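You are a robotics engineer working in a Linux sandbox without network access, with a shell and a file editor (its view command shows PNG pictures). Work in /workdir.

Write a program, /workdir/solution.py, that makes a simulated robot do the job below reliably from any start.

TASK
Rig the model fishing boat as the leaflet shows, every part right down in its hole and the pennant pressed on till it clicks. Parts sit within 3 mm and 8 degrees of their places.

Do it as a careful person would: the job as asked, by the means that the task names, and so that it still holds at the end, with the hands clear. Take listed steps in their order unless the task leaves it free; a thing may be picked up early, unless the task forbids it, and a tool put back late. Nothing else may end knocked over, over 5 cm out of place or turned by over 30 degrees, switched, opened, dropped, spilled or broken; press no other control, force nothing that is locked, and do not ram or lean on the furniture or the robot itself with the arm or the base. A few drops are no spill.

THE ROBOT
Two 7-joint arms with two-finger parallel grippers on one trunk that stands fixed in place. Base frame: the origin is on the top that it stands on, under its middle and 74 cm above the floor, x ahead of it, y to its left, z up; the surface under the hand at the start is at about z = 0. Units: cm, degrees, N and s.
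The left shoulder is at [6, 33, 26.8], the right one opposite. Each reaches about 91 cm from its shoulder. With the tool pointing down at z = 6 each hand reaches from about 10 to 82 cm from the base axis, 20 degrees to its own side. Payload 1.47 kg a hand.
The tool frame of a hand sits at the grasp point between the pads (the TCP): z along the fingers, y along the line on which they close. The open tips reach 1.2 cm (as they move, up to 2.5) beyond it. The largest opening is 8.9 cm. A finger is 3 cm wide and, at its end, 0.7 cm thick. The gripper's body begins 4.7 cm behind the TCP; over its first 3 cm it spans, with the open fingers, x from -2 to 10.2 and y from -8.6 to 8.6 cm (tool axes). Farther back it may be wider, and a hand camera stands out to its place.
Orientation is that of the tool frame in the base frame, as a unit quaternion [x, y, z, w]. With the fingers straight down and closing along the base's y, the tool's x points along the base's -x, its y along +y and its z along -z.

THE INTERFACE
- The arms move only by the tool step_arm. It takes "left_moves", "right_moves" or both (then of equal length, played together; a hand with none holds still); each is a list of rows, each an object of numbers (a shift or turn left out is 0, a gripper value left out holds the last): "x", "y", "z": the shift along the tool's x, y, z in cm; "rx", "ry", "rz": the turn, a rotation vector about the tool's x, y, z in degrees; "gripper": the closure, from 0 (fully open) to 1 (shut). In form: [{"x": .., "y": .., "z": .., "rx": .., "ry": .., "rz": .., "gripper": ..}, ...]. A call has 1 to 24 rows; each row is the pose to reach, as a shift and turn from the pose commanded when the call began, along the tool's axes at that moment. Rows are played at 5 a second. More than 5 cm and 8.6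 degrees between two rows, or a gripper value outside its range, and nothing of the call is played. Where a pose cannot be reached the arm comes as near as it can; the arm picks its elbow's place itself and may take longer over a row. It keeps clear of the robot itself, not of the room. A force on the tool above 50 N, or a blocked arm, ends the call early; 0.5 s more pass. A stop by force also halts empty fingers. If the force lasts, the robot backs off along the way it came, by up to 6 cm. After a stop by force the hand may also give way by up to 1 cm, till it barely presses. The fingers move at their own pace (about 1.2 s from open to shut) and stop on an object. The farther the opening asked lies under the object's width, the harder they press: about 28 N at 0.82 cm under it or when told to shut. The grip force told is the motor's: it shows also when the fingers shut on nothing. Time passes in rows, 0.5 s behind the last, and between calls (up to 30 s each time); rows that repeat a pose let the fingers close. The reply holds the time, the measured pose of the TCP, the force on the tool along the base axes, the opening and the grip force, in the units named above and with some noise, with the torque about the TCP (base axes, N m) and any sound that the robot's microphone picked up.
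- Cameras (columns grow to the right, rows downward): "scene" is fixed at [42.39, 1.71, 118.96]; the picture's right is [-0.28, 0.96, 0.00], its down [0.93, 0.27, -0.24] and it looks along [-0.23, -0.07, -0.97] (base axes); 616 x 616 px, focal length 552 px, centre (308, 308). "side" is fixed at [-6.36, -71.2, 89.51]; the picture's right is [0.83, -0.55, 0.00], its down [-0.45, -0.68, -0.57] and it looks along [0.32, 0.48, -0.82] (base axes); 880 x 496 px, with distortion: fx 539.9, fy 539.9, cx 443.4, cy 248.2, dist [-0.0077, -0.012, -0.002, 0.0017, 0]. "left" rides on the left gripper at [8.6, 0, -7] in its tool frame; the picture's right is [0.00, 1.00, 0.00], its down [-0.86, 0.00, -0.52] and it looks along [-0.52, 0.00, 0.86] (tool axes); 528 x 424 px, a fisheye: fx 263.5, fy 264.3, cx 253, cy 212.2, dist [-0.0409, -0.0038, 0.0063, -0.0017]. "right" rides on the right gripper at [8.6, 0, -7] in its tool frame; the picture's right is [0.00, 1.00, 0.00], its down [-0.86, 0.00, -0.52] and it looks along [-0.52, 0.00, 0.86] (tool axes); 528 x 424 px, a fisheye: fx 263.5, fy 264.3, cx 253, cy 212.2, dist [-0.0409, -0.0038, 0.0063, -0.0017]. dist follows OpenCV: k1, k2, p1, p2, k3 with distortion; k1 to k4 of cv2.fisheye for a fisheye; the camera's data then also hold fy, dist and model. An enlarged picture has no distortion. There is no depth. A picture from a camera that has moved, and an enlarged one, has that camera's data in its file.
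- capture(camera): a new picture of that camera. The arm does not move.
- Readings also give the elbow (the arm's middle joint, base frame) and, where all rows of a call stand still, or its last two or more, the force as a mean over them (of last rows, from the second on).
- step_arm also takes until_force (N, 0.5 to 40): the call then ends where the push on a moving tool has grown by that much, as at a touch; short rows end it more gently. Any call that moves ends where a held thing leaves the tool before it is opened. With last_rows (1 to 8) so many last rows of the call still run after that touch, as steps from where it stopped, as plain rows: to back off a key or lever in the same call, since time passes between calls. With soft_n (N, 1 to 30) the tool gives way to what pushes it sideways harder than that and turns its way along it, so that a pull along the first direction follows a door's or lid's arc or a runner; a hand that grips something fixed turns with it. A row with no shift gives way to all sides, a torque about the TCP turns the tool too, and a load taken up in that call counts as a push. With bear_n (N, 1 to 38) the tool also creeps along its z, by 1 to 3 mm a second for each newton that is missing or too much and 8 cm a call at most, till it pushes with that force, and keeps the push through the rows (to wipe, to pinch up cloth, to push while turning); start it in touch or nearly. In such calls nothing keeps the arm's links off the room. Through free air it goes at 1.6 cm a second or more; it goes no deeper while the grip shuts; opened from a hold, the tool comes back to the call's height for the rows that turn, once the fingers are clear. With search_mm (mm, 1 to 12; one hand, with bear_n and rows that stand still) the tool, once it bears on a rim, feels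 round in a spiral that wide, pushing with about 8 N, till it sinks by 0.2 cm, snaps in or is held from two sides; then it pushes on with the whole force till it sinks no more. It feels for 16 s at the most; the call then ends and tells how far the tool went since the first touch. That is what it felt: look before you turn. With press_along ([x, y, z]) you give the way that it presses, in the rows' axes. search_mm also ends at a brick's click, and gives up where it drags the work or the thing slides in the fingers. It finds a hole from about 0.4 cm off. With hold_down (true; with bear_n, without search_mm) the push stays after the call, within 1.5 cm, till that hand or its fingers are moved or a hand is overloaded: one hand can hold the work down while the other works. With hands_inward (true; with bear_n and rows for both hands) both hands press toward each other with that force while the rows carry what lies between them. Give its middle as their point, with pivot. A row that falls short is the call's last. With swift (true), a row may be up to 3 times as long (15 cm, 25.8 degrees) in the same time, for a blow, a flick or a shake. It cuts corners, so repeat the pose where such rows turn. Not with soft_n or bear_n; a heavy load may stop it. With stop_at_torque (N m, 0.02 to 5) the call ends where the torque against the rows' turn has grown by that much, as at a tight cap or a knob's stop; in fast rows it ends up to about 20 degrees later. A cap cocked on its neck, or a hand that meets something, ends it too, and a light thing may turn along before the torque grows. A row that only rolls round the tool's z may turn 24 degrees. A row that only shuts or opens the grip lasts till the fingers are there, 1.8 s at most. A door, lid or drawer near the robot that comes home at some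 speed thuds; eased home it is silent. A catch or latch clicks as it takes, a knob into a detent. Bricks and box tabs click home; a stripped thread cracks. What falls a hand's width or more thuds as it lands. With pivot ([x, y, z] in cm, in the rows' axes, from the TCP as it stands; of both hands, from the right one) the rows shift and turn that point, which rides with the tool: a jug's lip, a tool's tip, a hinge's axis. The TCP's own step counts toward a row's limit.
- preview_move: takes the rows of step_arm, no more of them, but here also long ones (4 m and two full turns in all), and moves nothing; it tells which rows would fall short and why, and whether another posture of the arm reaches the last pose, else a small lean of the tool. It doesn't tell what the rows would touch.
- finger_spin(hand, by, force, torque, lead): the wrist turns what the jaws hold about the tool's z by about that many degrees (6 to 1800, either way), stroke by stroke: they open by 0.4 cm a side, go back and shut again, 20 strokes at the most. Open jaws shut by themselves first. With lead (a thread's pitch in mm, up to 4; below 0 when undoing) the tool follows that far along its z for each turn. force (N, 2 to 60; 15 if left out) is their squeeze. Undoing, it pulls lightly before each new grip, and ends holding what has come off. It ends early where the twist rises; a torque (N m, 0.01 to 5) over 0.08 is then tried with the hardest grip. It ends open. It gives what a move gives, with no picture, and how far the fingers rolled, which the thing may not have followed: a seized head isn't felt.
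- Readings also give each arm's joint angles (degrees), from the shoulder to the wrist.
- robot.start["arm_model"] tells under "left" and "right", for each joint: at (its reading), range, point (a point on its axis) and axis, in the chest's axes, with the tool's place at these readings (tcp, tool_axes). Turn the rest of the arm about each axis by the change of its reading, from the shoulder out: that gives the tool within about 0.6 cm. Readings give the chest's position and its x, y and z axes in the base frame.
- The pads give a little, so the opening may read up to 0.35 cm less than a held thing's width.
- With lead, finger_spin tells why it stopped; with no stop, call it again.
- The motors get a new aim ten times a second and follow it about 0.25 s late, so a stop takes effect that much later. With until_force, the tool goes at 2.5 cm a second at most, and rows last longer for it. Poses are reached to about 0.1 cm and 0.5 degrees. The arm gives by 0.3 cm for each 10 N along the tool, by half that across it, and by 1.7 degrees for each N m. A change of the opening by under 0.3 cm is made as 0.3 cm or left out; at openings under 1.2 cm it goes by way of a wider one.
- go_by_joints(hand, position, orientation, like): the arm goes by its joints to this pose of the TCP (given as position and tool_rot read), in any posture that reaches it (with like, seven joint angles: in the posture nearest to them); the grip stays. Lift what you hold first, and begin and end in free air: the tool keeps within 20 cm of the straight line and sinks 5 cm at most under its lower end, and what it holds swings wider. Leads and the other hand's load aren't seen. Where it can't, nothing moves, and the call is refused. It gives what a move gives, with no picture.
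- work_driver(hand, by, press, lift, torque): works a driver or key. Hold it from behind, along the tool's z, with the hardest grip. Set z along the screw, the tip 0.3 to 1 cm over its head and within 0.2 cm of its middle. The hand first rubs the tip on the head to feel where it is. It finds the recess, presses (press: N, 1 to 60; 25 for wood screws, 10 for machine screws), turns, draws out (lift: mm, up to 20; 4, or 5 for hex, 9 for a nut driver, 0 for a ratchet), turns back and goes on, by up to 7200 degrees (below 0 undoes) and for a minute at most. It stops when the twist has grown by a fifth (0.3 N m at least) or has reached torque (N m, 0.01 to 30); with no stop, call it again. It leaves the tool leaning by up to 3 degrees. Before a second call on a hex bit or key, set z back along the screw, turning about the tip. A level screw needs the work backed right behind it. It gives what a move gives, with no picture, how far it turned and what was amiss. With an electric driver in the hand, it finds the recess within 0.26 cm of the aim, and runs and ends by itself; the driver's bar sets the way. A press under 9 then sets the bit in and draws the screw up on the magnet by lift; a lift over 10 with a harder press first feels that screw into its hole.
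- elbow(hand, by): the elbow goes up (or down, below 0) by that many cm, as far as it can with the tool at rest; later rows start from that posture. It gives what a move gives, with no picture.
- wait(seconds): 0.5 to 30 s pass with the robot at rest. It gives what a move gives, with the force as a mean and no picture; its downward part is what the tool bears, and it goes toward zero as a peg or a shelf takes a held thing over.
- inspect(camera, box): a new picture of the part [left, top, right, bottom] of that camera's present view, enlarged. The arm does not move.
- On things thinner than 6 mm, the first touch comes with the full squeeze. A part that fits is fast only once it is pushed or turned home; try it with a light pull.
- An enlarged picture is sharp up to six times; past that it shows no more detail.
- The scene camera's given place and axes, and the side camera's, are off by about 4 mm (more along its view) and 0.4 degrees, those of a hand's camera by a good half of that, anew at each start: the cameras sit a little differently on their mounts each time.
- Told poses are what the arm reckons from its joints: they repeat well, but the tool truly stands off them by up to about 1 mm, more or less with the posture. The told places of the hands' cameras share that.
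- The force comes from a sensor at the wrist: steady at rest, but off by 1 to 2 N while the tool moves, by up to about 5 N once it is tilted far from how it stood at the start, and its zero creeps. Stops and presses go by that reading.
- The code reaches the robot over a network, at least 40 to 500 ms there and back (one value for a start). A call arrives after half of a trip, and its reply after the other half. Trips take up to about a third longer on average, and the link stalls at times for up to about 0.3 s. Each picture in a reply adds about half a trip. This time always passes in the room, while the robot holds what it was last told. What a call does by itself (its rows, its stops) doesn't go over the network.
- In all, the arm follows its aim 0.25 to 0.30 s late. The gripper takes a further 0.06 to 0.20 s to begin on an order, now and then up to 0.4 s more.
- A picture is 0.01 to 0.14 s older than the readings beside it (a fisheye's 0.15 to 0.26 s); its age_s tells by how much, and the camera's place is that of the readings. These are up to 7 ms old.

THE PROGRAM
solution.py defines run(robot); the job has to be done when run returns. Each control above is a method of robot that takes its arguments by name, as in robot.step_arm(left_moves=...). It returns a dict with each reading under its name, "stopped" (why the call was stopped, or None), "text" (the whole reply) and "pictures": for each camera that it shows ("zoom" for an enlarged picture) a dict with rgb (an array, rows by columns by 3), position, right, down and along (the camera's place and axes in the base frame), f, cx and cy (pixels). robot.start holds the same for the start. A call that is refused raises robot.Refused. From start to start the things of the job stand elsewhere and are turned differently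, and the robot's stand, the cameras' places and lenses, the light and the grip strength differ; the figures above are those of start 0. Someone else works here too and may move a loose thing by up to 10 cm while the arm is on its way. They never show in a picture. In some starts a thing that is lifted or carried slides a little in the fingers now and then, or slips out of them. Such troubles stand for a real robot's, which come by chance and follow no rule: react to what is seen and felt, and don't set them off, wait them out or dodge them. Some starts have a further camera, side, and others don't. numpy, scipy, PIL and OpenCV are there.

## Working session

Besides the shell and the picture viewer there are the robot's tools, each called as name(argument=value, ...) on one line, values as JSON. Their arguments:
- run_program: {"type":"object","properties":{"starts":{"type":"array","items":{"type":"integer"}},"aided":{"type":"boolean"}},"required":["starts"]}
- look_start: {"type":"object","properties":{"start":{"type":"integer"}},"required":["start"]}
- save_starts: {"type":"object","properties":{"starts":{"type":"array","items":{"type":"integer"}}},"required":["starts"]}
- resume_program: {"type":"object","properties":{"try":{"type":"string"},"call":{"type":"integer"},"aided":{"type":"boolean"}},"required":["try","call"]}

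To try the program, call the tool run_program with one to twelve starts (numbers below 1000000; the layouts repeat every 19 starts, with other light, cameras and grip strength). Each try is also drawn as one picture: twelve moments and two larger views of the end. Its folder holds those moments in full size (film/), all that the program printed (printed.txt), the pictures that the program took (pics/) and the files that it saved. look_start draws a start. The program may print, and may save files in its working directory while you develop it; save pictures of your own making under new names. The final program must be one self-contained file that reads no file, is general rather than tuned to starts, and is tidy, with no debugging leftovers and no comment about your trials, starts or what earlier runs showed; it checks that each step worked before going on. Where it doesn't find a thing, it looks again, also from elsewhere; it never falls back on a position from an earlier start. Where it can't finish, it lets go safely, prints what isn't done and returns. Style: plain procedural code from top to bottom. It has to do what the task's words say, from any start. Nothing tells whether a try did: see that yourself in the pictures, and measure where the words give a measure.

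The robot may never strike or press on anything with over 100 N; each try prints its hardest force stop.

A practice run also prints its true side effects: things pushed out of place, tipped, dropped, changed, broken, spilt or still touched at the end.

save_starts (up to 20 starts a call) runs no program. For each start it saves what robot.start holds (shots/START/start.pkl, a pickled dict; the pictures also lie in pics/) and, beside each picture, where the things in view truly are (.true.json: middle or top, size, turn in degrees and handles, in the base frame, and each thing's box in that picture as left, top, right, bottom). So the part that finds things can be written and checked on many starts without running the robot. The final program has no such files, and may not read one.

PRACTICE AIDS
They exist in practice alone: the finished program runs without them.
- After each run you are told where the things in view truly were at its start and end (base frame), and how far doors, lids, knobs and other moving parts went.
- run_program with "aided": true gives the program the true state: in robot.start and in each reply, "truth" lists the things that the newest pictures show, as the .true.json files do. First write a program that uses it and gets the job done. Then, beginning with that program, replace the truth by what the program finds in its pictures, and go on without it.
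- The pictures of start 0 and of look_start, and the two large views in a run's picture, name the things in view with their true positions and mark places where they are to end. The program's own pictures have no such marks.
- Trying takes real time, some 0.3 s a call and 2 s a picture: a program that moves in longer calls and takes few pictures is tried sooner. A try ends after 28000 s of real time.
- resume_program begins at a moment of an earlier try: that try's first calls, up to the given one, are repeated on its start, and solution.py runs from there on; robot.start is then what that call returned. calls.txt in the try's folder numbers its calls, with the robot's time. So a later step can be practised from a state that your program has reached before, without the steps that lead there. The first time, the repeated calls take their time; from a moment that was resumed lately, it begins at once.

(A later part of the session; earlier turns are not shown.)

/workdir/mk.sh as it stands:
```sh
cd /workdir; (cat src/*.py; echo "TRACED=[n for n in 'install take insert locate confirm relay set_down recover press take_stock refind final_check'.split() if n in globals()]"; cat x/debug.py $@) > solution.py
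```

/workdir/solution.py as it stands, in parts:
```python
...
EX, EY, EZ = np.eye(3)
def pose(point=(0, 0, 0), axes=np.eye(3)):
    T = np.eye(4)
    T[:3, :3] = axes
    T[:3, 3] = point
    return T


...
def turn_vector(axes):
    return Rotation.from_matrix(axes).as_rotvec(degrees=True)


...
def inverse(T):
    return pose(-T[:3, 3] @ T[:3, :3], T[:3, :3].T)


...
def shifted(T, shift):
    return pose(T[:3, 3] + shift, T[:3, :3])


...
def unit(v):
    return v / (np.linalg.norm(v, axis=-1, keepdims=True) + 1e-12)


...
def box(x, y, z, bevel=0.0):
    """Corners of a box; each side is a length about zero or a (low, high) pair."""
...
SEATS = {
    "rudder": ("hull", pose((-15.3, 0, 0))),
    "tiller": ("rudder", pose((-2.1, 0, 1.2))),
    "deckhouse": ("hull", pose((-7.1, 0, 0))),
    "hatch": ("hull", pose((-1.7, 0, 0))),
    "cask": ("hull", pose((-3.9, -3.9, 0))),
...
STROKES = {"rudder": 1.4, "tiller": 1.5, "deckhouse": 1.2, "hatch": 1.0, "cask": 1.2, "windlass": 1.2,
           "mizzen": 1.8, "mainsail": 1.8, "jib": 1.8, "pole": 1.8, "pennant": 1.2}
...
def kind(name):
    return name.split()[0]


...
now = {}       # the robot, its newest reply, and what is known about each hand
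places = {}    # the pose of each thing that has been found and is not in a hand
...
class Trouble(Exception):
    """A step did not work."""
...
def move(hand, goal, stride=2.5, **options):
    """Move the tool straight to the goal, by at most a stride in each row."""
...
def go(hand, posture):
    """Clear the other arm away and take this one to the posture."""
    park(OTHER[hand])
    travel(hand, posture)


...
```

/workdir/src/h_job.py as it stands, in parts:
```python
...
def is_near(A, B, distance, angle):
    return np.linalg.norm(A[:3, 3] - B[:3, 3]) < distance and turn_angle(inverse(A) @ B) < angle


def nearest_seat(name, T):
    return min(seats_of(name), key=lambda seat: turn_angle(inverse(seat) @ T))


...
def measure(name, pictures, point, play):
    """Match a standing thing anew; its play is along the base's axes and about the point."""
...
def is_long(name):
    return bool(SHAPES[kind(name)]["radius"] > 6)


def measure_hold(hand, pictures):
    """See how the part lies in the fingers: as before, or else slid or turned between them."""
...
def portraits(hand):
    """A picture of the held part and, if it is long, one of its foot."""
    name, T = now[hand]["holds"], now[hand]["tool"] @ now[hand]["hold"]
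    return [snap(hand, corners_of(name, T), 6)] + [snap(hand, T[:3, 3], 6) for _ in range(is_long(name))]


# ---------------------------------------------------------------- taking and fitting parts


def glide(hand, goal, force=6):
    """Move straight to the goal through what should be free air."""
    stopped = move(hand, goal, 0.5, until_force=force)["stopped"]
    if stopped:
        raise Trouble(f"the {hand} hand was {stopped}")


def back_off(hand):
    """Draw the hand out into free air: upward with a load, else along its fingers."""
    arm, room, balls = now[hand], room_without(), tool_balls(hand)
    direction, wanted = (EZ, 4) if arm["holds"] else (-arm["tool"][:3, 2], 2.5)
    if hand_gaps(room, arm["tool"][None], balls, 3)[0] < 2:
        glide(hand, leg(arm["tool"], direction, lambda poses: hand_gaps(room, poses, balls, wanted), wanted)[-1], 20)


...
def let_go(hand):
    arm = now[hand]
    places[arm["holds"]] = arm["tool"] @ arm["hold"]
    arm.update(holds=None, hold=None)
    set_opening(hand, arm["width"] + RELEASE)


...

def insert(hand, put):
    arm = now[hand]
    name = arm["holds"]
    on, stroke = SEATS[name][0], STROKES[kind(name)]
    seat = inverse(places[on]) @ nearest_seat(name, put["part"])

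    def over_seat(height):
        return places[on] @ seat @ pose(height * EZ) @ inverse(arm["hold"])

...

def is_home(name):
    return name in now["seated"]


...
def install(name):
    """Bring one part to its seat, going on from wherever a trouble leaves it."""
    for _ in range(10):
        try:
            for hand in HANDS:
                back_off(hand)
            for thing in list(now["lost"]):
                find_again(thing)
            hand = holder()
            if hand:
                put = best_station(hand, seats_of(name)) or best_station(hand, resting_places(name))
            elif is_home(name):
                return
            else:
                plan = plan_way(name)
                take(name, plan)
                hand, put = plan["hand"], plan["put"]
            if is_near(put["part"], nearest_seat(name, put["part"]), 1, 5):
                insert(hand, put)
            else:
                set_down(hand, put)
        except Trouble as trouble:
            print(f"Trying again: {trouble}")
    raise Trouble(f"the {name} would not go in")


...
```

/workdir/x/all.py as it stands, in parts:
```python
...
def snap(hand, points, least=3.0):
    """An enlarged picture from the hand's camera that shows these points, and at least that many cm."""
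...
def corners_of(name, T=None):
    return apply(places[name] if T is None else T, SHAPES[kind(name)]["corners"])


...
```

```bash
cd /workdir && python3 - <<'E'
p='src/h_job.py';s=open(p).read()
a=s.index('def insert(hand, put):');b=s.index('def is_home(name):')
s=s[:a]+'''def held_pose(hand):
    return now[hand]["tool"] @ now[hand]["hold"]


def hover(hand, goal):
    """Bring the held part exactly over the goal; the arm ignores tiny steps, so each correction bobs."""
    glide(hand, goal @ inverse(now[hand]["hold"]))
    for bob in (0.2, 0, 0.2, 0):
        miss = goal[:3, 3] - held_pose(hand)[:3, 3]
        if np.hypot(*miss[:2]) < 0.04:
            break
        glide(hand, shifted(now[hand]["tool"], miss + bob * EZ))


def push(hand, seat, force):
    """Push the held part along the seat's axis till it meets that force; gives its height over the seat."""
    depth = (inverse(seat) @ held_pose(hand))[2, 3] + 0.3 + 0.03 * force
    move(hand, shifted(now[hand]["tool"], -depth * seat[:3, 2]), 0.1, until_force=force)
    off = inverse(seat) @ held_pose(hand)
    print("   off", off[:3, 3], turn_vector(off[:3, :3]))
    return (inverse(seat) @ held_pose(hand))[2, 3]


def insert(hand, put):
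    arm = now[hand]
    name = arm["holds"]
    on, stroke = SEATS[name][0], STROKES[kind(name)]
    seat = inverse(places[on]) @ nearest_seat(name, put["part"])

    def over_seat(height):
        return places[on] @ seat @ pose(height * EZ) @ inverse(arm["hold"])

    def measure_seat():
        if on == "hull":
            measure(on, pictures, (places[on] @ seat)[:3, 3], (0.3, 0.3, 0.15, 0.002, 0.002, 0.02))
        else:
            measure(on, pictures, places[on][:3, 3], (0.2, 0.2, 0.15, 0.02, 0.02, 0.04))

    go(hand, put["up"])
    pictures = [snap(hand, (places[on] @ seat)[:3, 3], 14)]
    measure_seat()
    measure_hold(hand, portraits(hand))
    height = arm["tool"][2, 3] - over_seat(0)[2, 3]
    if not is_near(arm["tool"], over_seat(height), 0.25, 1.5):
        glide(hand, over_seat(height))
    for nudge in NUDGES:
        glide(hand, over_seat(stroke + 1.5))
        point = (places[on] @ seat)[:3, 3]
        foot = corners_of(name, held_pose(hand))
        foot = foot[np.linalg.norm(foot - point, axis=1) < 7.5]
        pictures[1:] = [snap(hand, np.vstack([foot, point + box(3, 3, 0)]))]
        measure_seat()
        measure_hold(hand, pictures[-1:] + (portraits(hand)[:1] if is_long(name) else []))
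        toward = unit((pictures[-1]["camera"][:3, 3] - point) * (1, 1, 0))
        shift = nudge[0] * toward + nudge[1] * np.cross(EZ, toward)
        hover(hand, shifted(places[on] @ seat @ pose((stroke + 0.25) * EZ), shift))
        height = push(hand, places[on] @ seat, 4)
        if height < stroke - 0.3:
            break
    else:
        raise Trouble(f"the {name} does not find its seat")
    for force in (10, 20, 35):
        if height > 0.15 or name == "pennant":
            height = push(hand, places[on] @ seat, force)
            measure_hold(hand, portraits(hand))
    let_go(hand)
    now["seated"].append(name)
    pictures = [snap(hand, corners_of(name), 6)]
    back_off(hand)
    pictures += [snap(hand, corners_of(name), 6)]
    measure(name, pictures, point, (0.05, 0.05, 0.3, 0.03, 0.03, 0.05))


'''+s[b:]
s=s.replace('''# ---------------------------------------------------------------- taking and fitting parts
''','''# ---------------------------------------------------------------- taking and fitting parts

# Where a part is tried in turn, toward the camera and across that way, from where its seat is seen.
NUDGES = 0.17 * np.array([(0, 0), (0, 0), (1, 0), (-1, 0), (0, 1), (0, -1), (2, 0), (-2, 0)])
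''')
open(p,'w').write(s)
E
cat > x/only.py <<'E'
ONLY = ["mizzen", "mainsail", "jib", "pole 1", "pole 2", "pennant"]
SURE = 0.3
_inst = install
def install(name):
    if name in ONLY:
        try: _inst(name)
        except Trouble as t: print("GAVE UP", t)
    else: now["lost"].pop(name, None)
E
sed -i 's/    for _ in range(10):\n        try/XX/' src/h_job.py
sh mk.sh x/only.py; sed -i 's/    for _ in range(10):$/    for _ in range(3):/' solution.py; time python3 sim.py 7 only=mizzen,mainsail,jib,pole,pennant | grep -v '^$' | grep -v '#' | tail -70
```

```text
> install jib [11s]
  PLAN jib left 0.9 lean 0 0 w 0.2 tcp [ 0.   -0.    7.44] x [ 1. -0. -0.] to [13.59  4.52  8.34]
> take jib [11s]
  fit20 jib p[22] sup 0.97 d [ 0.11 -0.01  0.11] r [-0.3  0.3  0.1]
  fit21 jib p[22, 23] sup 0.98 d [-0.06 -0.09  0.28] r [-0.6  0.3 -0.1]
  fit22 jib p[22, 23, 24] sup 0.97 d [-0.04 -0.07  0.12] r [-0.8  0.5 -0. ]
> insert left [13s]
  fit23 hull p[25] sup 0.99 d [ 0.12 -0.16  0.04] r [-0.  0.  0.]
  fit24 jib p[26, 27] sup 0.90 d [-0.   -0.11  0.01] r [-0.  -0.1  0. ]
  fit25 jib p[26, 27] sup 0.90 d [ 0.02 -0.1   0.05] r [-0.  -0.5  0. ]
  fit26 hull p[25, 28] sup 1.00 d [-0.   -0.    0.02] r [-0.  0.  0.]
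  fit27 jib p[28, 29] sup 0.96 d [-0.    0.    0.01] r [ 0. -0. -0.]
  fit28 jib p[28, 29] sup 0.96 d [-0.01  0.    0.06] r [ 0.  -0.2 -0. ]
   off [-0.    0.    0.11] [-0.  0. -0.]
  fit29 jib p[31, 32] sup 0.95 d [-0.03 -0.01 -0.06] r [ 0.3 -0.3  0.1]
> install pole 1 [16s]
  PLAN pole 1 left 0.7 lean 15 15 w 0.72 tcp [ 0.    0.38 14.22] x [-0.   -0.97  0.26] to [18.85 12.23  8.37]
> take pole 1 [17s]
  fit30 pole 1 p[33] sup 0.92 d [-0.   -0.12  0.18] r [ 0.1  0.1 -0. ]
  fit31 pole 1 p[33, 34] sup 0.94 d [-0.01  0.01  0.16] r [-0.1 -0.1 -0.2]
  fit32 pole 1 p[33, 34, 35] sup 0.94 d [-0.    0.    0.01] r [-0.  -0.  -0.1]
> insert left [18s]
  fit33 hull p[36] sup 1.00 d [0.09 0.11 0.03] r [-0. -0.  0.]
  fit34 pole 1 p[37, 38] sup 0.93 d [ 0.01 -0.09 -0.01] r [-0.  -0.1  0. ]
  fit35 pole 1 p[37, 38] sup 0.92 d [ 0.05 -0.09 -0.05] r [-0.  -0.2  0.1]
  fit36 hull p[36, 39] sup 1.00 d [-0.   -0.   -0.02] r [-0. -0. -0.]
  fit37 pole 1 p[39, 40] sup 0.87 d [ 0.01 -0.   -0.01] r [-0. -0.  0.]
  fit38 pole 1 p[39, 40] sup 0.88 d [ 0.03 -0.   -0.03] r [-0.  -0.1  0. ]
   off [0.   0.   0.01] [-0.  0. -0.]
  fit39 pole 1 p[42, 43] sup 0.93 d [-0.01 -0.01 -0.03] r [-0.1  0.  -0.2]
> install pole 2 [23s]
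  PLAN pole 2 left 0.7 lean 15 15 w 0.72 tcp [-0.19 -0.33 14.22] x [0.48 0.84 0.26] to [23.09  5.97  8.36]
> take pole 2 [23s]
  fit40 pole 2 p[44] sup 0.92 d [0.06 0.1  0.17] r [-0.1 -0.1  1.8]
  fit41 pole 2 p[44, 45] sup 0.93 d [ 0.01 -0.02  0.17] r [0.1 0.1 1.6]
  fit42 pole 2 p[44, 45, 46] sup 0.93 d [-0.   -0.    0.01] r [0.  0.  1.5]
> insert left [24s]
  fit43 hull p[47] sup 0.99 d [-0.06 -0.11  0.03] r [ 0.  0. -0.]
  fit44 pole 2 p[48, 49] sup 0.93 d [ 0.   -0.1  -0.01] r [ 0.  -0.1 -0.1]
  fit45 pole 2 p[48, 49] sup 0.93 d [ 0.03 -0.1  -0.03] r [ 0.1 -0.1 -0.4]
  fit46 hull p[47, 50] sup 0.99 d [ 0.   -0.   -0.03] r [ 0. -0. -0.]
  fit47 pole 2 p[50, 51] sup 0.87 d [ 0.01 -0.   -0.  ] r [ 0.   0.  -0.1]
  fit48 pole 2 p[50, 51] sup 0.88 d [ 0.02 -0.   -0.02] r [ 0.1 -0.  -0.2]
   off [ 0. -0. -0.] [-0.01 -0.   -0.  ]
  fit49 pole 2 p[53, 54] sup 0.92 d [-0.01 -0.   -0.03] r [-0.   0.1  0.7]
> install pennant [28s]
  PLAN pennant left 1.2 lean 30 30 w 1.29 tcp [-0.49  0.    3.15] x [ 0.87 -0.    0.5 ] to [20.97  9.06 26.68]
> take pennant [29s]
  fit50 pennant p[55] sup 0.98 d [0.07 0.16 0.23] r [-0.3  0.3 -0. ]
  fit51 pennant p[55, 56] sup 0.98 d [ 0.   -0.01  0.09] r [ 0.2 -0.1 -0. ]
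> insert left [30s]
  fit52 mainsail p[57] sup 0.92 d [0.14 0.1  0.02] r [ 0.1 -0.1 -1. ]
  fit53 pennant p[58] sup 0.91 d [ 0.   -0.1  -0.01] r [0.1 0.  0.1]
  fit54 pennant p[58] sup 0.94 d [ 0.02 -0.1  -0.02] r [0.1 0.1 0.1]
  fit55 mainsail p[57, 59] sup 0.93 d [-0.   -0.    0.02] r [-0. -0.  1.]
  fit56 pennant p[59] sup 0.92 d [ 0. -0. -0.] r [-0.1 -0.  -0.1]
  fit57 pennant p[59] sup 0.90 d [ 0.01 -0.   -0.01] r [ 0.1 -0.   0. ]
   off [ 0.    0.   -0.09] [-0.  0. -0.]
   off [ 0.    0.   -0.09] [-0.  0. -0.]
  fit58 pennant p[60] sup 0.90 d [ 0. -0. -0.] r [-0.1  0.  -0.1]
  fit59 pennant p[60] sup 0.89 d [ 0.01 -0.   -0.01] r [-0.2  0.  -0.2]
   off [ 0.01 -0.   -0.09] [-0.19 -0.01  0.06]
  fit60 pennant p[61] sup 0.89 d [ 0. -0. -0.] r [-0.1  0.  -0. ]
  fit61 pennant p[61] sup 0.89 d [ 0.01 -0.   -0.01] r [-0.1 -0.  -0.1]
   off [ 0.01 -0.   -0.08] [-0.26 -0.01  0.06]
  fit62 pennant p[62] sup 0.89 d [ 0. -0. -0.] r [-0. -0. -0.]
  fit63 pennant p[62] sup 0.89 d [ 0. -0. -0.] r [-0. -0. -0.]
  fit64 pennant p[63, 64] sup 0.93 d [ 0.01  0.01 -0.01] r [-0.2 -0.  -0.1]
END 36s 
RESULT 7 missing [] bumps 0 calls 155/workdir/sim.py:32: RuntimeWarning: divide by zero encountered in divide
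  N=M[:3,:3]@e[:3];z=(np.float32(N@Q[0])/(np.float32(N[0])*U[None,lo[0]:hi[0]]+np.float32(N[1])*V[lo[1]:hi[1],None]+np.float32(N[2]))).clip(Q[:,2].min(),Q[:,2].max())

real	0m37.219s
user	0m36.875s
sys	0m0.244s
```

run_program(starts=[7,4,1])

```text
start 7: the program ran to its end; ended at 697 s after 355 calls; force stops 0; side effects: none; picture: runs/017_start7/film.png
truly, at the start (base frame, cm): model boat hull middle [23.9, 11.1, 4.0], turned -147.0 degrees; red mainsail middle [33.6, 40.8, 11.1], turned -122.0 degrees; white jib middle [29.3, 44.3, 8.8], turned -122.0 degrees; yellow mizzen sail middle [23.0, 44.7, 8.2], turned -122.0 degrees; fishing pole middle [23.3, 55.4, 9.8], turned -122.0 degrees; fishing pole middle [28.0, 52.5, 9.8], turned -122.0 degrees; deckhouse middle [32.7, -11.3, 1.9], turned -26.0 degrees; hatch cover middle [47.9, -20.7, 1.2], turned 84.0 degrees; windlass middle [25.1, -12.8, 1.6], turned 49.0 degrees; little cask middle [18.2, -14.9, 1.8], turned -29.0 degrees; rudder middle [17.7, 46.5, 5.1], turned -122.0 degrees; tiller middle [23.2, -23.5, 3.1], turned -82.0 degrees; blue pennant middle [24.2, -30.5, 3.4], turned -82.0 degrees; leaflet middle [59.4, 14.8, 13.3], turned -75.0 degrees; fittings rack middle [30.6, -26.0, 1.7], turned -82.0 degrees; brown gift bottle middle [39.0, -39.5, 8.3], turned -76.0 degrees
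truly, at the end (base frame, cm): model boat hull middle [23.9, 11.0, 4.0], turned -147.0 degrees; red mainsail middle [26.1, 12.5, 16.7], turned -147.0 degrees; white jib middle [12.8, 3.8, 14.4], turned -147.0 degrees; yellow mizzen sail middle [36.2, 19.1, 13.8], turned -147.0 degrees; fishing pole middle [19.0, 12.3, 15.4], turned -152.0 degrees; fishing pole middle [23.1, 6.0, 15.4], turned 34.0 degrees; deckhouse middle [32.7, -11.3, 1.9], turned -26.0 degrees; hatch cover middle [47.9, -20.7, 1.2], turned 84.0 degrees; windlass middle [25.1, -12.8, 1.6], turned 49.0 degrees; little cask middle [18.2, -14.9, 1.8], turned -29.0 degrees; rudder middle [17.6, 46.5, 5.1], turned -122.0 degrees; tiller middle [23.6, -23.7, 3.1], turned -83.0 degrees; blue pennant middle [25.1, -30.7, 3.4], turned -80.0 degrees; bottle carrier middle [26.0, -67.0, 11.2], turned -90.0 degrees; short divider middle [35.4, -92.5, 3.6], turned -90.0 degrees

start 4: the program ran to its end; ended at 435 s after 239 calls; force stops 0; side effects: none; picture: runs/017_start4/film.png
truly, at the start (base frame, cm): model boat hull middle [31.3, 1.4, 4.0], turned 95.0 degrees; red mainsail middle [37.7, 30.3, 11.1], turned -124.0 degrees; white jib middle [33.5, 34.0, 8.8], turned -124.0 degrees; yellow mizzen sail middle [27.2, 34.6, 8.2], turned -124.0 degrees; fishing pole middle [27.9, 45.3, 9.8], turned -124.0 degrees; fishing pole middle [32.5, 42.2, 9.8], turned -124.0 degrees; deckhouse middle [40.3, -18.7, 1.9], turned 13.0 degrees; hatch cover middle [49.5, -28.1, 1.2], turned -20.0 degrees; windlass middle [18.4, -38.8, 1.6], turned -35.0 degrees; little cask middle [47.3, -42.9, 1.8], turned 36.0 degrees; rudder middle [21.9, 36.6, 5.1], turned -124.0 degrees; tiller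 middle [26.5, -29.3, 3.1], turned -86.0 degrees; blue pennant middle [27.0, -36.3, 3.4], turned -86.0 degrees; brown gift bottle middle [39.0, -49.5, 8.3], turned -76.0 degrees; yellow gift bottle middle [39.0, -58.3, 8.3], turned -76.0 degrees; leaflet middle [63.5, 0.9, 13.3], turned -92.0 degrees
truly, at the end (base frame, cm): model boat hull middle [31.3, 1.4, 4.0], turned 95.0 degrees; red mainsail middle [31.5, -1.2, 16.7], turned 95.0 degrees; white jib middle [30.3, 14.7, 14.4], turned 95.0 degrees; yellow mizzen sail middle [32.5, -13.2, 13.8], turned 95.0 degrees; fishing pole middle [34.8, 5.2, 15.4], turned 3.0 degrees; fishing pole middle [27.3, 4.6, 15.4], turned 93.0 degrees; deckhouse middle [40.3, -18.7, 1.9], turned 13.0 degrees; hatch cover middle [49.5, -28.1, 1.2], turned -20.0 degrees; windlass middle [18.4, -38.8, 1.6], turned -35.0 degrees; little cask middle [47.3, -42.9, 1.8], turned 36.0 degrees; rudder middle [21.9, 36.7, 5.1], turned -124.0 degrees; tiller middle [26.5, -29.3, 3.1], turned -86.0 degrees; blue pennant middle [31.6, 2.9, 27.4], turned 111.0 degrees; bottle carrier middle [26.0, -77.0, 11.2], turned -90.0 degrees; yellow gift bottle middle [22.0, -58.3, 8.3], turned -100.0 degrees; yellow gift bottle middle [30.5, -58.3, 8.3], turned -88.0 degrees

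start 1: the program ran to its end; ended at 439 s after 224 calls; force stops 0; side effects: none; picture: runs/017_start1/film.png
truly, at the start (base frame, cm): model boat hull middle [29.8, 26.9, 4.0], turned 16.0 degrees; red mainsail middle [30.8, 52.1, 11.1], turned -126.0 degrees; white jib middle [26.7, 55.9, 8.8], turned -126.0 degrees; yellow mizzen sail middle [20.5, 56.6, 8.2], turned -126.0 degrees; fishing pole middle [21.4, 67.4, 9.8], turned -126.0 degrees; fishing pole middle [25.9, 64.1, 9.8], turned -126.0 degrees; deckhouse middle [43.7, 9.5, 1.7], turned 140.0 degrees; hatch cover middle [39.9, 12.3, 1.2], turned 12.0 degrees; windlass middle [45.5, -12.2, 1.6], turned 41.0 degrees; little cask middle [18.1, -15.6, 1.8], turned -63.0 degrees; rudder middle [15.2, 58.8, 5.1], turned -126.0 degrees; tiller middle [30.5, 2.3, 3.1], turned -88.0 degrees; blue pennant middle [30.7, -4.7, 3.4], turned -88.0 degrees; fittings rack middle [37.6, -1.0, 1.7], turned -88.0 degrees; sail rack middle [24.4, 57.8, 1.2], turned -126.0 degrees; leaflet middle [63.6, 22.2, 13.3], turned -91.0 degrees
truly, at the end (base frame, cm): model boat hull middle [29.8, 26.9, 4.0], turned 16.0 degrees; red mainsail middle [27.3, 26.1, 16.7], turned 16.0 degrees; white jib middle [41.4, 30.2, 16.1], turned 16.0 degrees; yellow mizzen sail middle [15.8, 22.8, 13.8], turned 16.0 degrees; fishing pole middle [34.2, 24.2, 15.4], turned -126.0 degrees; fishing pole middle [32.2, 31.5, 15.4], turned -51.0 degrees; deckhouse middle [43.7, 9.5, 1.7], turned 140.0 degrees; hatch cover middle [39.9, 12.3, 1.2], turned 12.0 degrees; windlass middle [45.5, -12.2, 1.6], turned 41.0 degrees; little cask middle [18.1, -15.6, 1.8], turned -63.0 degrees; rudder middle [15.2, 58.8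, 5.1], turned -126.0 degrees; tiller middle [30.5, 2.3, 3.1], turned -88.0 degrees; blue pennant middle [31.2, 27.2, 27.4], turned 16.0 degrees; short divider middle [35.4, -82.5, 3.6], turned -90.0 degrees; short divider middle [40.0, -82.5, 3.6], turned -90.0 degrees; bottle carrier middle [26.0, -57.0, 11.2], turned -90.0 degrees
```

```bash
cd /workdir && for s in 4 1 7; do echo == $s; grep -v '^$' runs/017_start$s/printed.txt | sed -n '/install rudder\|install mizzen/,$p' | grep -v '^  #' | grep -v '^> take\|^> insert' | awk '/^  fit/{printf "%s:%s:%s ", substr($1,4), substr($2,1,4), gensub(/.*sup ([0-9.]+).*/,"\\1",1); next}{print "\n" $0}' | grep -v '^$' | cut -c1-230; done
```

```text
== 4
> install mizzen [69s]
  PLAN mizzen right 1.0 lean 28 30 w 0.7 tcp [ 0.44  0.   10.76] x [-0.87  0.    0.5 ] to [32.29 -9.54  8.05]
0:mizz:0.84 1:mizz:0.88 2:hull:0.87 3:mizz:0.69 4:mizz:0.70 5:hull:0.85 6:mizz:0.70 7:mizz:0.74 
   off [ 0.04 -0.01  0.1 ] [-0.29 -0.1   0.34]
8:mizz:0.81 
> install mainsail [141s]
  PLAN mainsail left 0.4 lean 13 15 w 0.88 tcp [ 0.23  0.   16.65] x [-0.97  0.    0.26] to [31.15  4.73  7.87]
9:main:0.70 10:main:0.70 11:hull:0.94 12:main:0.76 13:main:0.77 14:hull:0.96 15:main:0.77 16:main:0.78 
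   off [-0.04  0.02 -0.14] [-0.17 -0.25 -0.06]
17:main:0.76 
> install jib [199s]
  PLAN jib left 0.8 lean 0 0 w 0.2 tcp [ 0.   -0.    7.44] x [ 1. -0. -0.] to [30.47 13.32  8.01]
18:jib:0.84 19:jib:0.83 20:hull:0.98 21:jib:0.83 22:jib:0.83 23:hull:0.94 24:jib:0.84 25:jib:0.81 
   off [-0.05  0.03  1.64] [0.05 0.3  0.34]
26:hull:0.94 27:jib:0.79 28:jib:0.81 
   off [-0.09  0.    1.65] [0.04 0.51 0.35]
29:hull:0.84 30:jib:0.85 31:jib:0.85 
   off [ 0.17 -0.06  1.94] [-0.18 -0.55 -0.03]
32:hull:0.93 33:jib:0.84 34:jib:0.80 
   off [-0.23 -0.13  1.97] [0.13 0.3  0.55]
35:hull:0.86 36:jib:0.81 37:jib:0.81 
   off [-0.    0.19  1.97] [ 0.23 -0.21 -0.03]
38:hull:0.90 39:jib:0.81 40:jib:0.81 
   off [-0.   -0.07  0.25] [-0.28  0.3   0.25]
   off [-0.02 -0.09  0.25] [-0.2   0.38  0.25]
41:jib:0.87 42:jib:0.86 
   off [ 0.   -0.12  0.22] [-0.1   0.14  0.21]
43:jib:0.87 44:jib:0.86 
   off [-0.16 -0.18 -0.39] [ 0.14  0.34 -0.09]
45:jib:0.87 46:jib:0.88 47:jib:0.82 
> install pole 1 [337s]
  PLAN pole 1 left 0.5 lean 15 15 w 0.72 tcp [ 0.11  0.2  13.64] x [-0.48 -0.84  0.26] to [34.74  5.18  7.85]
48:pole:0.76 49:pole:0.79 50:hull:0.92 51:pole:0.85 52:pole:0.86 53:hull:0.95 54:pole:0.64 55:pole:0.67 
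   off [-0.04 -0.04 -0.07] [0.05 0.02 0.29]
56:pole:0.46 
> install pole 2 [406s]
  PLAN pole 2 left 0.5 lean 15 15 w 0.72 tcp [ 0.11  0.2  13.64] x [-0.48 -0.84  0.26] to [27.32  4.51  8.06]
57:pole:0.78 58:pole:0.79 59:hull:0.77 60:pole:0.88 61:pole:0.87 62:hull:0.88 63:pole:0.77 64:pole:0.77 
   off [-0.01 -0.02 -0.19] [ 0.01 -0.06  0.25]
65:pole:0.77 
> install pennant [472s]
  PLAN pennant left 1.0 lean 15 17 w 1.29 tcp [-0.48  0.    3.08] x [ 0.97 -0.    0.26] to [31.09  4.37 26.32]
66:penn:0.78 67:penn:0.79 68:main:0.75 69:penn:0.87 70:penn:0.88 71:main:0.77 72:penn:0.88 73:penn:0.87 
   off [-0.05 -0.09  0.25] [-0.18 -0.39 -0.12]
   off [-0.02  0.01  0.26] [-0.18 -0.39 -0.12]
74:penn:0.88 75:penn:0.90 
   off [-0.12 -0.22 -0.23] [-0.46 -0.4  -0.04]
76:penn:0.71 77:penn:0.88 
   off [-0.22 -0.22 -1.19] [-0.62 -0.81  1.65]
78:penn:0.43 79:penn:0.48 80:penn:0.78 
END 550s 
== 1
> install mizzen [71s]
  PLAN mizzen left 1.1 lean 16 15 w 0.67 tcp [-0.11 -0.2  13.44] x [0.48 0.84 0.26] to [19.24 23.83  8.  ]
0:mizz:0.87 1:mizz:0.88 2:hull:0.92 3:mizz:0.90 4:mizz:0.88 5:hull:0.93 6:mizz:0.89 7:mizz:0.89 
   off [ 0.01 -0.02  2.05] [-0.22 -0.05 -0.39]
8:hull:0.94 9:mizz:0.90 10:mizz:0.89 
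   off [-0.04 -0.07  0.26] [-0.24  0.27  0.06]
   off [-0.04 -0.11  0.26] [-0.24  0.27  0.06]
11:mizz:0.90 12:mizz:0.90 
   off [ 0.12 -0.04  0.23] [ 0.3  -0.55 -0.19]
13:mizz:0.91 14:mizz:0.90 
   off [ 0.18 -0.18 -0.41] [ 0.47 -0.88 -0.26]
15:mizz:0.81 16:mizz:0.90 17:mizz:0.77 
> install mainsail [181s]
  PLAN mainsail left 0.7 lean 17 15 w 0.88 tcp [-0.23  0.   16.65] x [ 0.97 -0.    0.26] to [33.01 27.89  7.81]
18:main:0.68 19:main:0.83 20:hull:0.97 21:main:0.89 22:main:0.90 23:hull:0.98 24:main:0.88 25:main:0.93 
   off [ 0.03 -0.02  1.85] [ 0.18 -0.11 -0.07]
26:hull:0.97 27:main:0.89 28:main:0.91 
   off [ 0.02 -0.05  0.04] [-0.05 -0.24  0.06]
29:main:0.87 
> install jib [246s]
  PLAN jib left 0.9 lean 0 0 w 0.2 tcp [ 0.   -0.    7.44] x [ 1. -0. -0.] to [41.33 30.27  7.83]
30:jib:0.83 31:jib:0.88 32:jib:0.89 33:hull:0.98 34:jib:0.81 35:jib:0.87 36:hull:0.97 37:jib:0.77 38:jib:0.88 
   off [ 0.06 -0.01  1.11] [ 0.21 -0.04  0.02]
   off [ 0.04 -0.01  1.11] [ 0.23  0.08 -0.1 ]
39:jib:0.85 40:jib:0.85 
   off [ 0.2  -0.06  1.05] [ 0.58 -0.27 -0.03]
41:jib:0.84 42:jib:0.87 
   off [ 0.68 -0.18  0.33] [ 0.33 -1.26 -0.1 ]
43:jib:0.79 44:jib:0.86 45:jib:0.76 
> install pole 1 [333s]
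  PLAN pole 1 left 0.7 lean 15 15 w 0.72 tcp [ 0.    0.23 13.64] x [-0.   -0.97  0.26] to [34.09 24.22  7.88]
46:pole:0.87 47:pole:0.85 48:pole:0.83 49:hull:0.92 50:pole:0.87 51:pole:0.88 52:hull:0.92 53:pole:0.78 54:pole:0.77 
   off [0.01 0.   1.76] [ 0.06 -0.   -0.18]
55:hull:0.91 56:pole:0.77 57:pole:0.77 
   off [-0.1   0.01 -0.16] [ 0.23  0.17 -0.23]
58:pole:0.78 
> install pole 2 [414s]
  PLAN pole 2 left 0.6 lean 15 15 w 0.72 tcp [ 0.    0.23 13.64] x [-0.   -0.97  0.26] to [31.96 31.43  8.04]
59:pole:0.82 60:pole:0.77 61:pole:0.75 62:hull:0.93 63:pole:0.93 64:pole:0.93 65:hull:0.95 66:pole:0.76 67:pole:0.77 
   off [-0.01  0.   -0.11] [-0.24 -0.02 -0.02]
68:pole:0.79 
> install pennant [485s]
  PLAN pennant left 0.7 lean 15 17 w 1.29 tcp [-0.48  0.    3.08] x [ 0.97 -0.    0.26] to [32.58 27.6  26.42]
69:penn:0.88 70:penn:0.89 71:main:0.76 72:penn:0.88 73:penn:0.89 74:main:0.78 75:penn:0.93 76:penn:0.93 
   off [-0.01 -0.04  0.1 ] [ 0.05 -0.03  0.17]
   off [ 0.11 -0.18  0.06] [-0.15 -0.59  0.16]
77:penn:0.92 78:penn:0.91 
   off [ 0.21 -0.19 -0.42] [-0.36 -1.18  0.08]
79:penn:0.83 80:penn:0.89 
   off [ 0.16 -0.26 -1.03] [-0.09 -1.51  0.07]
81:penn:0.49 82:penn:0.86 83:penn:0.90 
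END 563s 
== 7
> install mizzen [72s]
  PLAN mizzen left 0.9 lean 17 15 w 0.7 tcp [-0.23  0.   10.84] x [ 0.97 -0.    0.26] to [33.16 17.    8.03]
0:mizz:0.91 1:mizz:0.90 2:mizz:0.89 3:hull:0.96 4:mizz:0.81 5:mizz:0.85 6:hull:0.96 7:mizz:0.85 8:mizz:0.86 
   off [-0.04 -0.01  0.04] [ 0.05  0.31 -0.08]
9:mizz:0.84 
> install mainsail [141s]
  PLAN mainsail left 0.6 lean 13 15 w 0.88 tcp [ 0.23  0.   16.65] x [-0.97  0.    0.26] to [20.97  9.11  7.99]
10:main:0.65 11:main:0.77 12:main:0.81 13:hull:0.98 14:main:0.85 15:main:0.85 16:hull:0.92 17:main:0.88 18:main:0.87 
   off [0.04 0.07 0.04] [ 0.32 -0.48 -0.1 ]
19:main:0.84 
> install jib [198s]
  PLAN jib left 0.9 lean 0 0 w 0.2 tcp [ 0.   -0.    7.44] x [ 1. -0. -0.] to [13.78  4.6   7.94]
20:jib:0.87 21:jib:0.89 22:jib:0.88 23:hull:0.99 24:jib:0.88 25:jib:0.89 26:hull:0.97 27:jib:0.78 28:jib:0.85 
Trying again: the left hand was stopped in row 3 (left hand): the force on the tool changed by as much as was asked; the commanded pose now lies on the row's line, as far along as the tool got
29:hull:1.00 30:jib:0.86 31:jib:0.87 32:hull:0.97 33:jib:0.78 34:jib:0.86 
   off [ 0.08 -0.03  1.92] [-0.26 -0.83 -0.22]
35:hull:0.94 36:jib:0.85 37:jib:0.81 
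   off [0.06 0.04 2.08] [0.18 0.04 0.25]
38:hull:0.92 39:jib:0.86 40:jib:0.87 
   off [0.25 0.06 2.01] [ 0.08  0.1  -0.51]
41:hull:0.98 42:jib:0.86 43:jib:0.87 
   off [-0.16  0.01  2.04] [0.07 0.26 0.22]
44:hull:0.96 45:jib:0.85 46:jib:0.83 
   off [-0.01  0.16  2.1 ] [ 0.32  0.07 -0.27]
47:hull:0.92 48:jib:0.88 49:jib:0.86 
   off [ 0.04 -0.18  2.06] [-0.29 -0.29  0.3 ]
50:hull:0.92 51:jib:0.89 52:jib:0.88 
   off [0.33 0.01 2.08] [-0.11  0.19 -0.2 ]
53:hull:0.92 54:jib:0.87 55:jib:0.83 
   off [-0.32  0.01  2.03] [ 0.08  0.14 -0.36]
Trying again: the jib does not find its seat
56:hull:0.91 57:jib:0.84 58:jib:0.86 59:hull:0.94 60:jib:0.80 61:jib:0.80 
   off [ 0.04 -0.02  0.58] [-0.06 -0.18 -0.08]
   off [0.04 0.02 0.56] [-0.13 -0.03  0.07]
62:jib:0.82 63:jib:0.87 
   off [0.03 0.05 0.56] [-0.05 -0.1  -0.09]
64:jib:0.82 65:jib:0.87 
   off [ 0.09  0.19 -0.32] [-0.31 -0.11  0.02]
66:jib:0.84 67:jib:0.90 68:jib:0.87 
GAVE UP the jib would not go in
> install pole 1 [460s]
  PLAN pole 1 left 0.7 lean 15 15 w 0.72 tcp [-0.11 -0.2  13.64] x [0.48 0.84 0.26] to [18.93 12.37  8.  ]
69:pole:0.77 70:pole:0.79 71:pole:0.72 72:hull:0.86 73:pole:0.87 74:pole:0.92 75:hull:0.92 76:pole:0.78 77:pole:0.81 
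   off [0.07 0.04 0.24] [-0.15  0.17 -0.09]
   off [0.04 0.09 0.24] [-0.07 -0.16 -0.12]
78:pole:0.73 79:pole:0.80 
   off [0.11 0.06 0.23] [-0.54 -0.18  0.1 ]
80:pole:0.74 81:pole:0.78 
   off [ 0.18  0.4  -0.17] [ 0.03 -0.31 -0.08]
82:pole:0.79 83:pole:0.78 84:pole:0.78 
> install pole 2 [569s]
  PLAN pole 2 left 0.7 lean 15 15 w 0.72 tcp [-0.2  -0.11 13.64] x [0.84 0.48 0.26] to [23.17  5.91  8.02]
85:pole:0.77 86:pole:0.82 87:hull:0.84 88:pole:0.90 89:pole:0.89 90:hull:0.87 91:pole:0.79 92:pole:0.80 
   off [-0.04  0.    1.88] [-0.17 -0.15 -0.24]
93:hull:0.83 94:pole:0.79 95:pole:0.79 
   off [-0.06 -0.    1.92] [-0.19  0.39 -0.3 ]
96:hull:0.87 97:pole:0.76 98:pole:0.77 
   off [0.21 0.05 1.93] [-0.23 -0.16 -0.25]
99:hull:0.85 100:pole:0.77 101:pole:0.77 
   off [-0.12 -0.06  1.93] [ 0.08 -0.13  0.  ]
102:hull:0.86 103:pole:0.79 104:pole:0.78 
   off [-0.06  0.1   1.94] [ 0.14  0.36 -0.37]
105:hull:0.85 106:pole:0.78 107:pole:0.78 
   off [ 0.04 -0.09  1.95] [ 0.01 -0.12  0.16]
108:hull:0.85 109:pole:0.77 110:pole:0.77 
   off [0.28 0.17 1.95] [-0.33  0.03  0.04]
111:hull:0.87 112:pole:0.79 113:pole:0.80 
   off [-0.3  -0.23  1.97] [-0.18 -0.05 -0.37]
Trying again: the pole 2 does not find its seat
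114:hull:0.85 115:pole:0.89 116:pole:0.88 117:hull:0.86 118:pole:0.76 119:pole:0.77 
   off [-0.03  0.01  0.25] [ 0.18  0.56 -0.02]
   off [0.   0.01 0.25] [0.05 0.45 0.06]
120:pole:0.87 121:pole:0.85 
   off [-0.19 -0.09  0.25] [-0.11  1.2   0.16]
122:pole:0.85 123:pole:0.85 
   off [-0.07 -0.19 -0.25] [0.14 0.56 0.04]
124:pole:0.80 125:pole:0.81 126:pole:0.73 
> install pennant [836s]
  PLAN pennant left 1.3 lean 30 33 w 1.29 tcp [-0.49  0.    3.15] x [ 0.87 -0.    0.5 ] to [21.43  9.68 25.95]
127:penn:0.91 
Trying again: the left hand was stopped in row 10 (left hand): the force on the tool changed by as much as was asked; the commanded pose now lies on the row's line, as far along as the tool got
  PLAN pennant left 1.3 lean 29 33 w 1.29 tcp [-0.49  0.    3.15] x [ 0.87 -0.    0.5 ] to [21.43  9.68 25.95]
128:penn:0.93 
Trying again: the left hand was stopped in row 10 (left hand): the force on the tool changed by as much as was asked; the commanded pose now lies on the row's line, as far along as the tool got
  PLAN pennant left 1.3 lean 28 33 w 1.29 tcp [-0.49  0.    3.15] x [ 0.87 -0.    0.5 ] to [21.43  9.68 25.95]
129:penn:0.92 
Trying again: the left hand was stopped in row 10 (left hand): the force on the tool changed by as much as was asked; the commanded pose now lies on the row's line, as far along as the tool got
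GAVE UP the pennant would not go in
END 872s 
```

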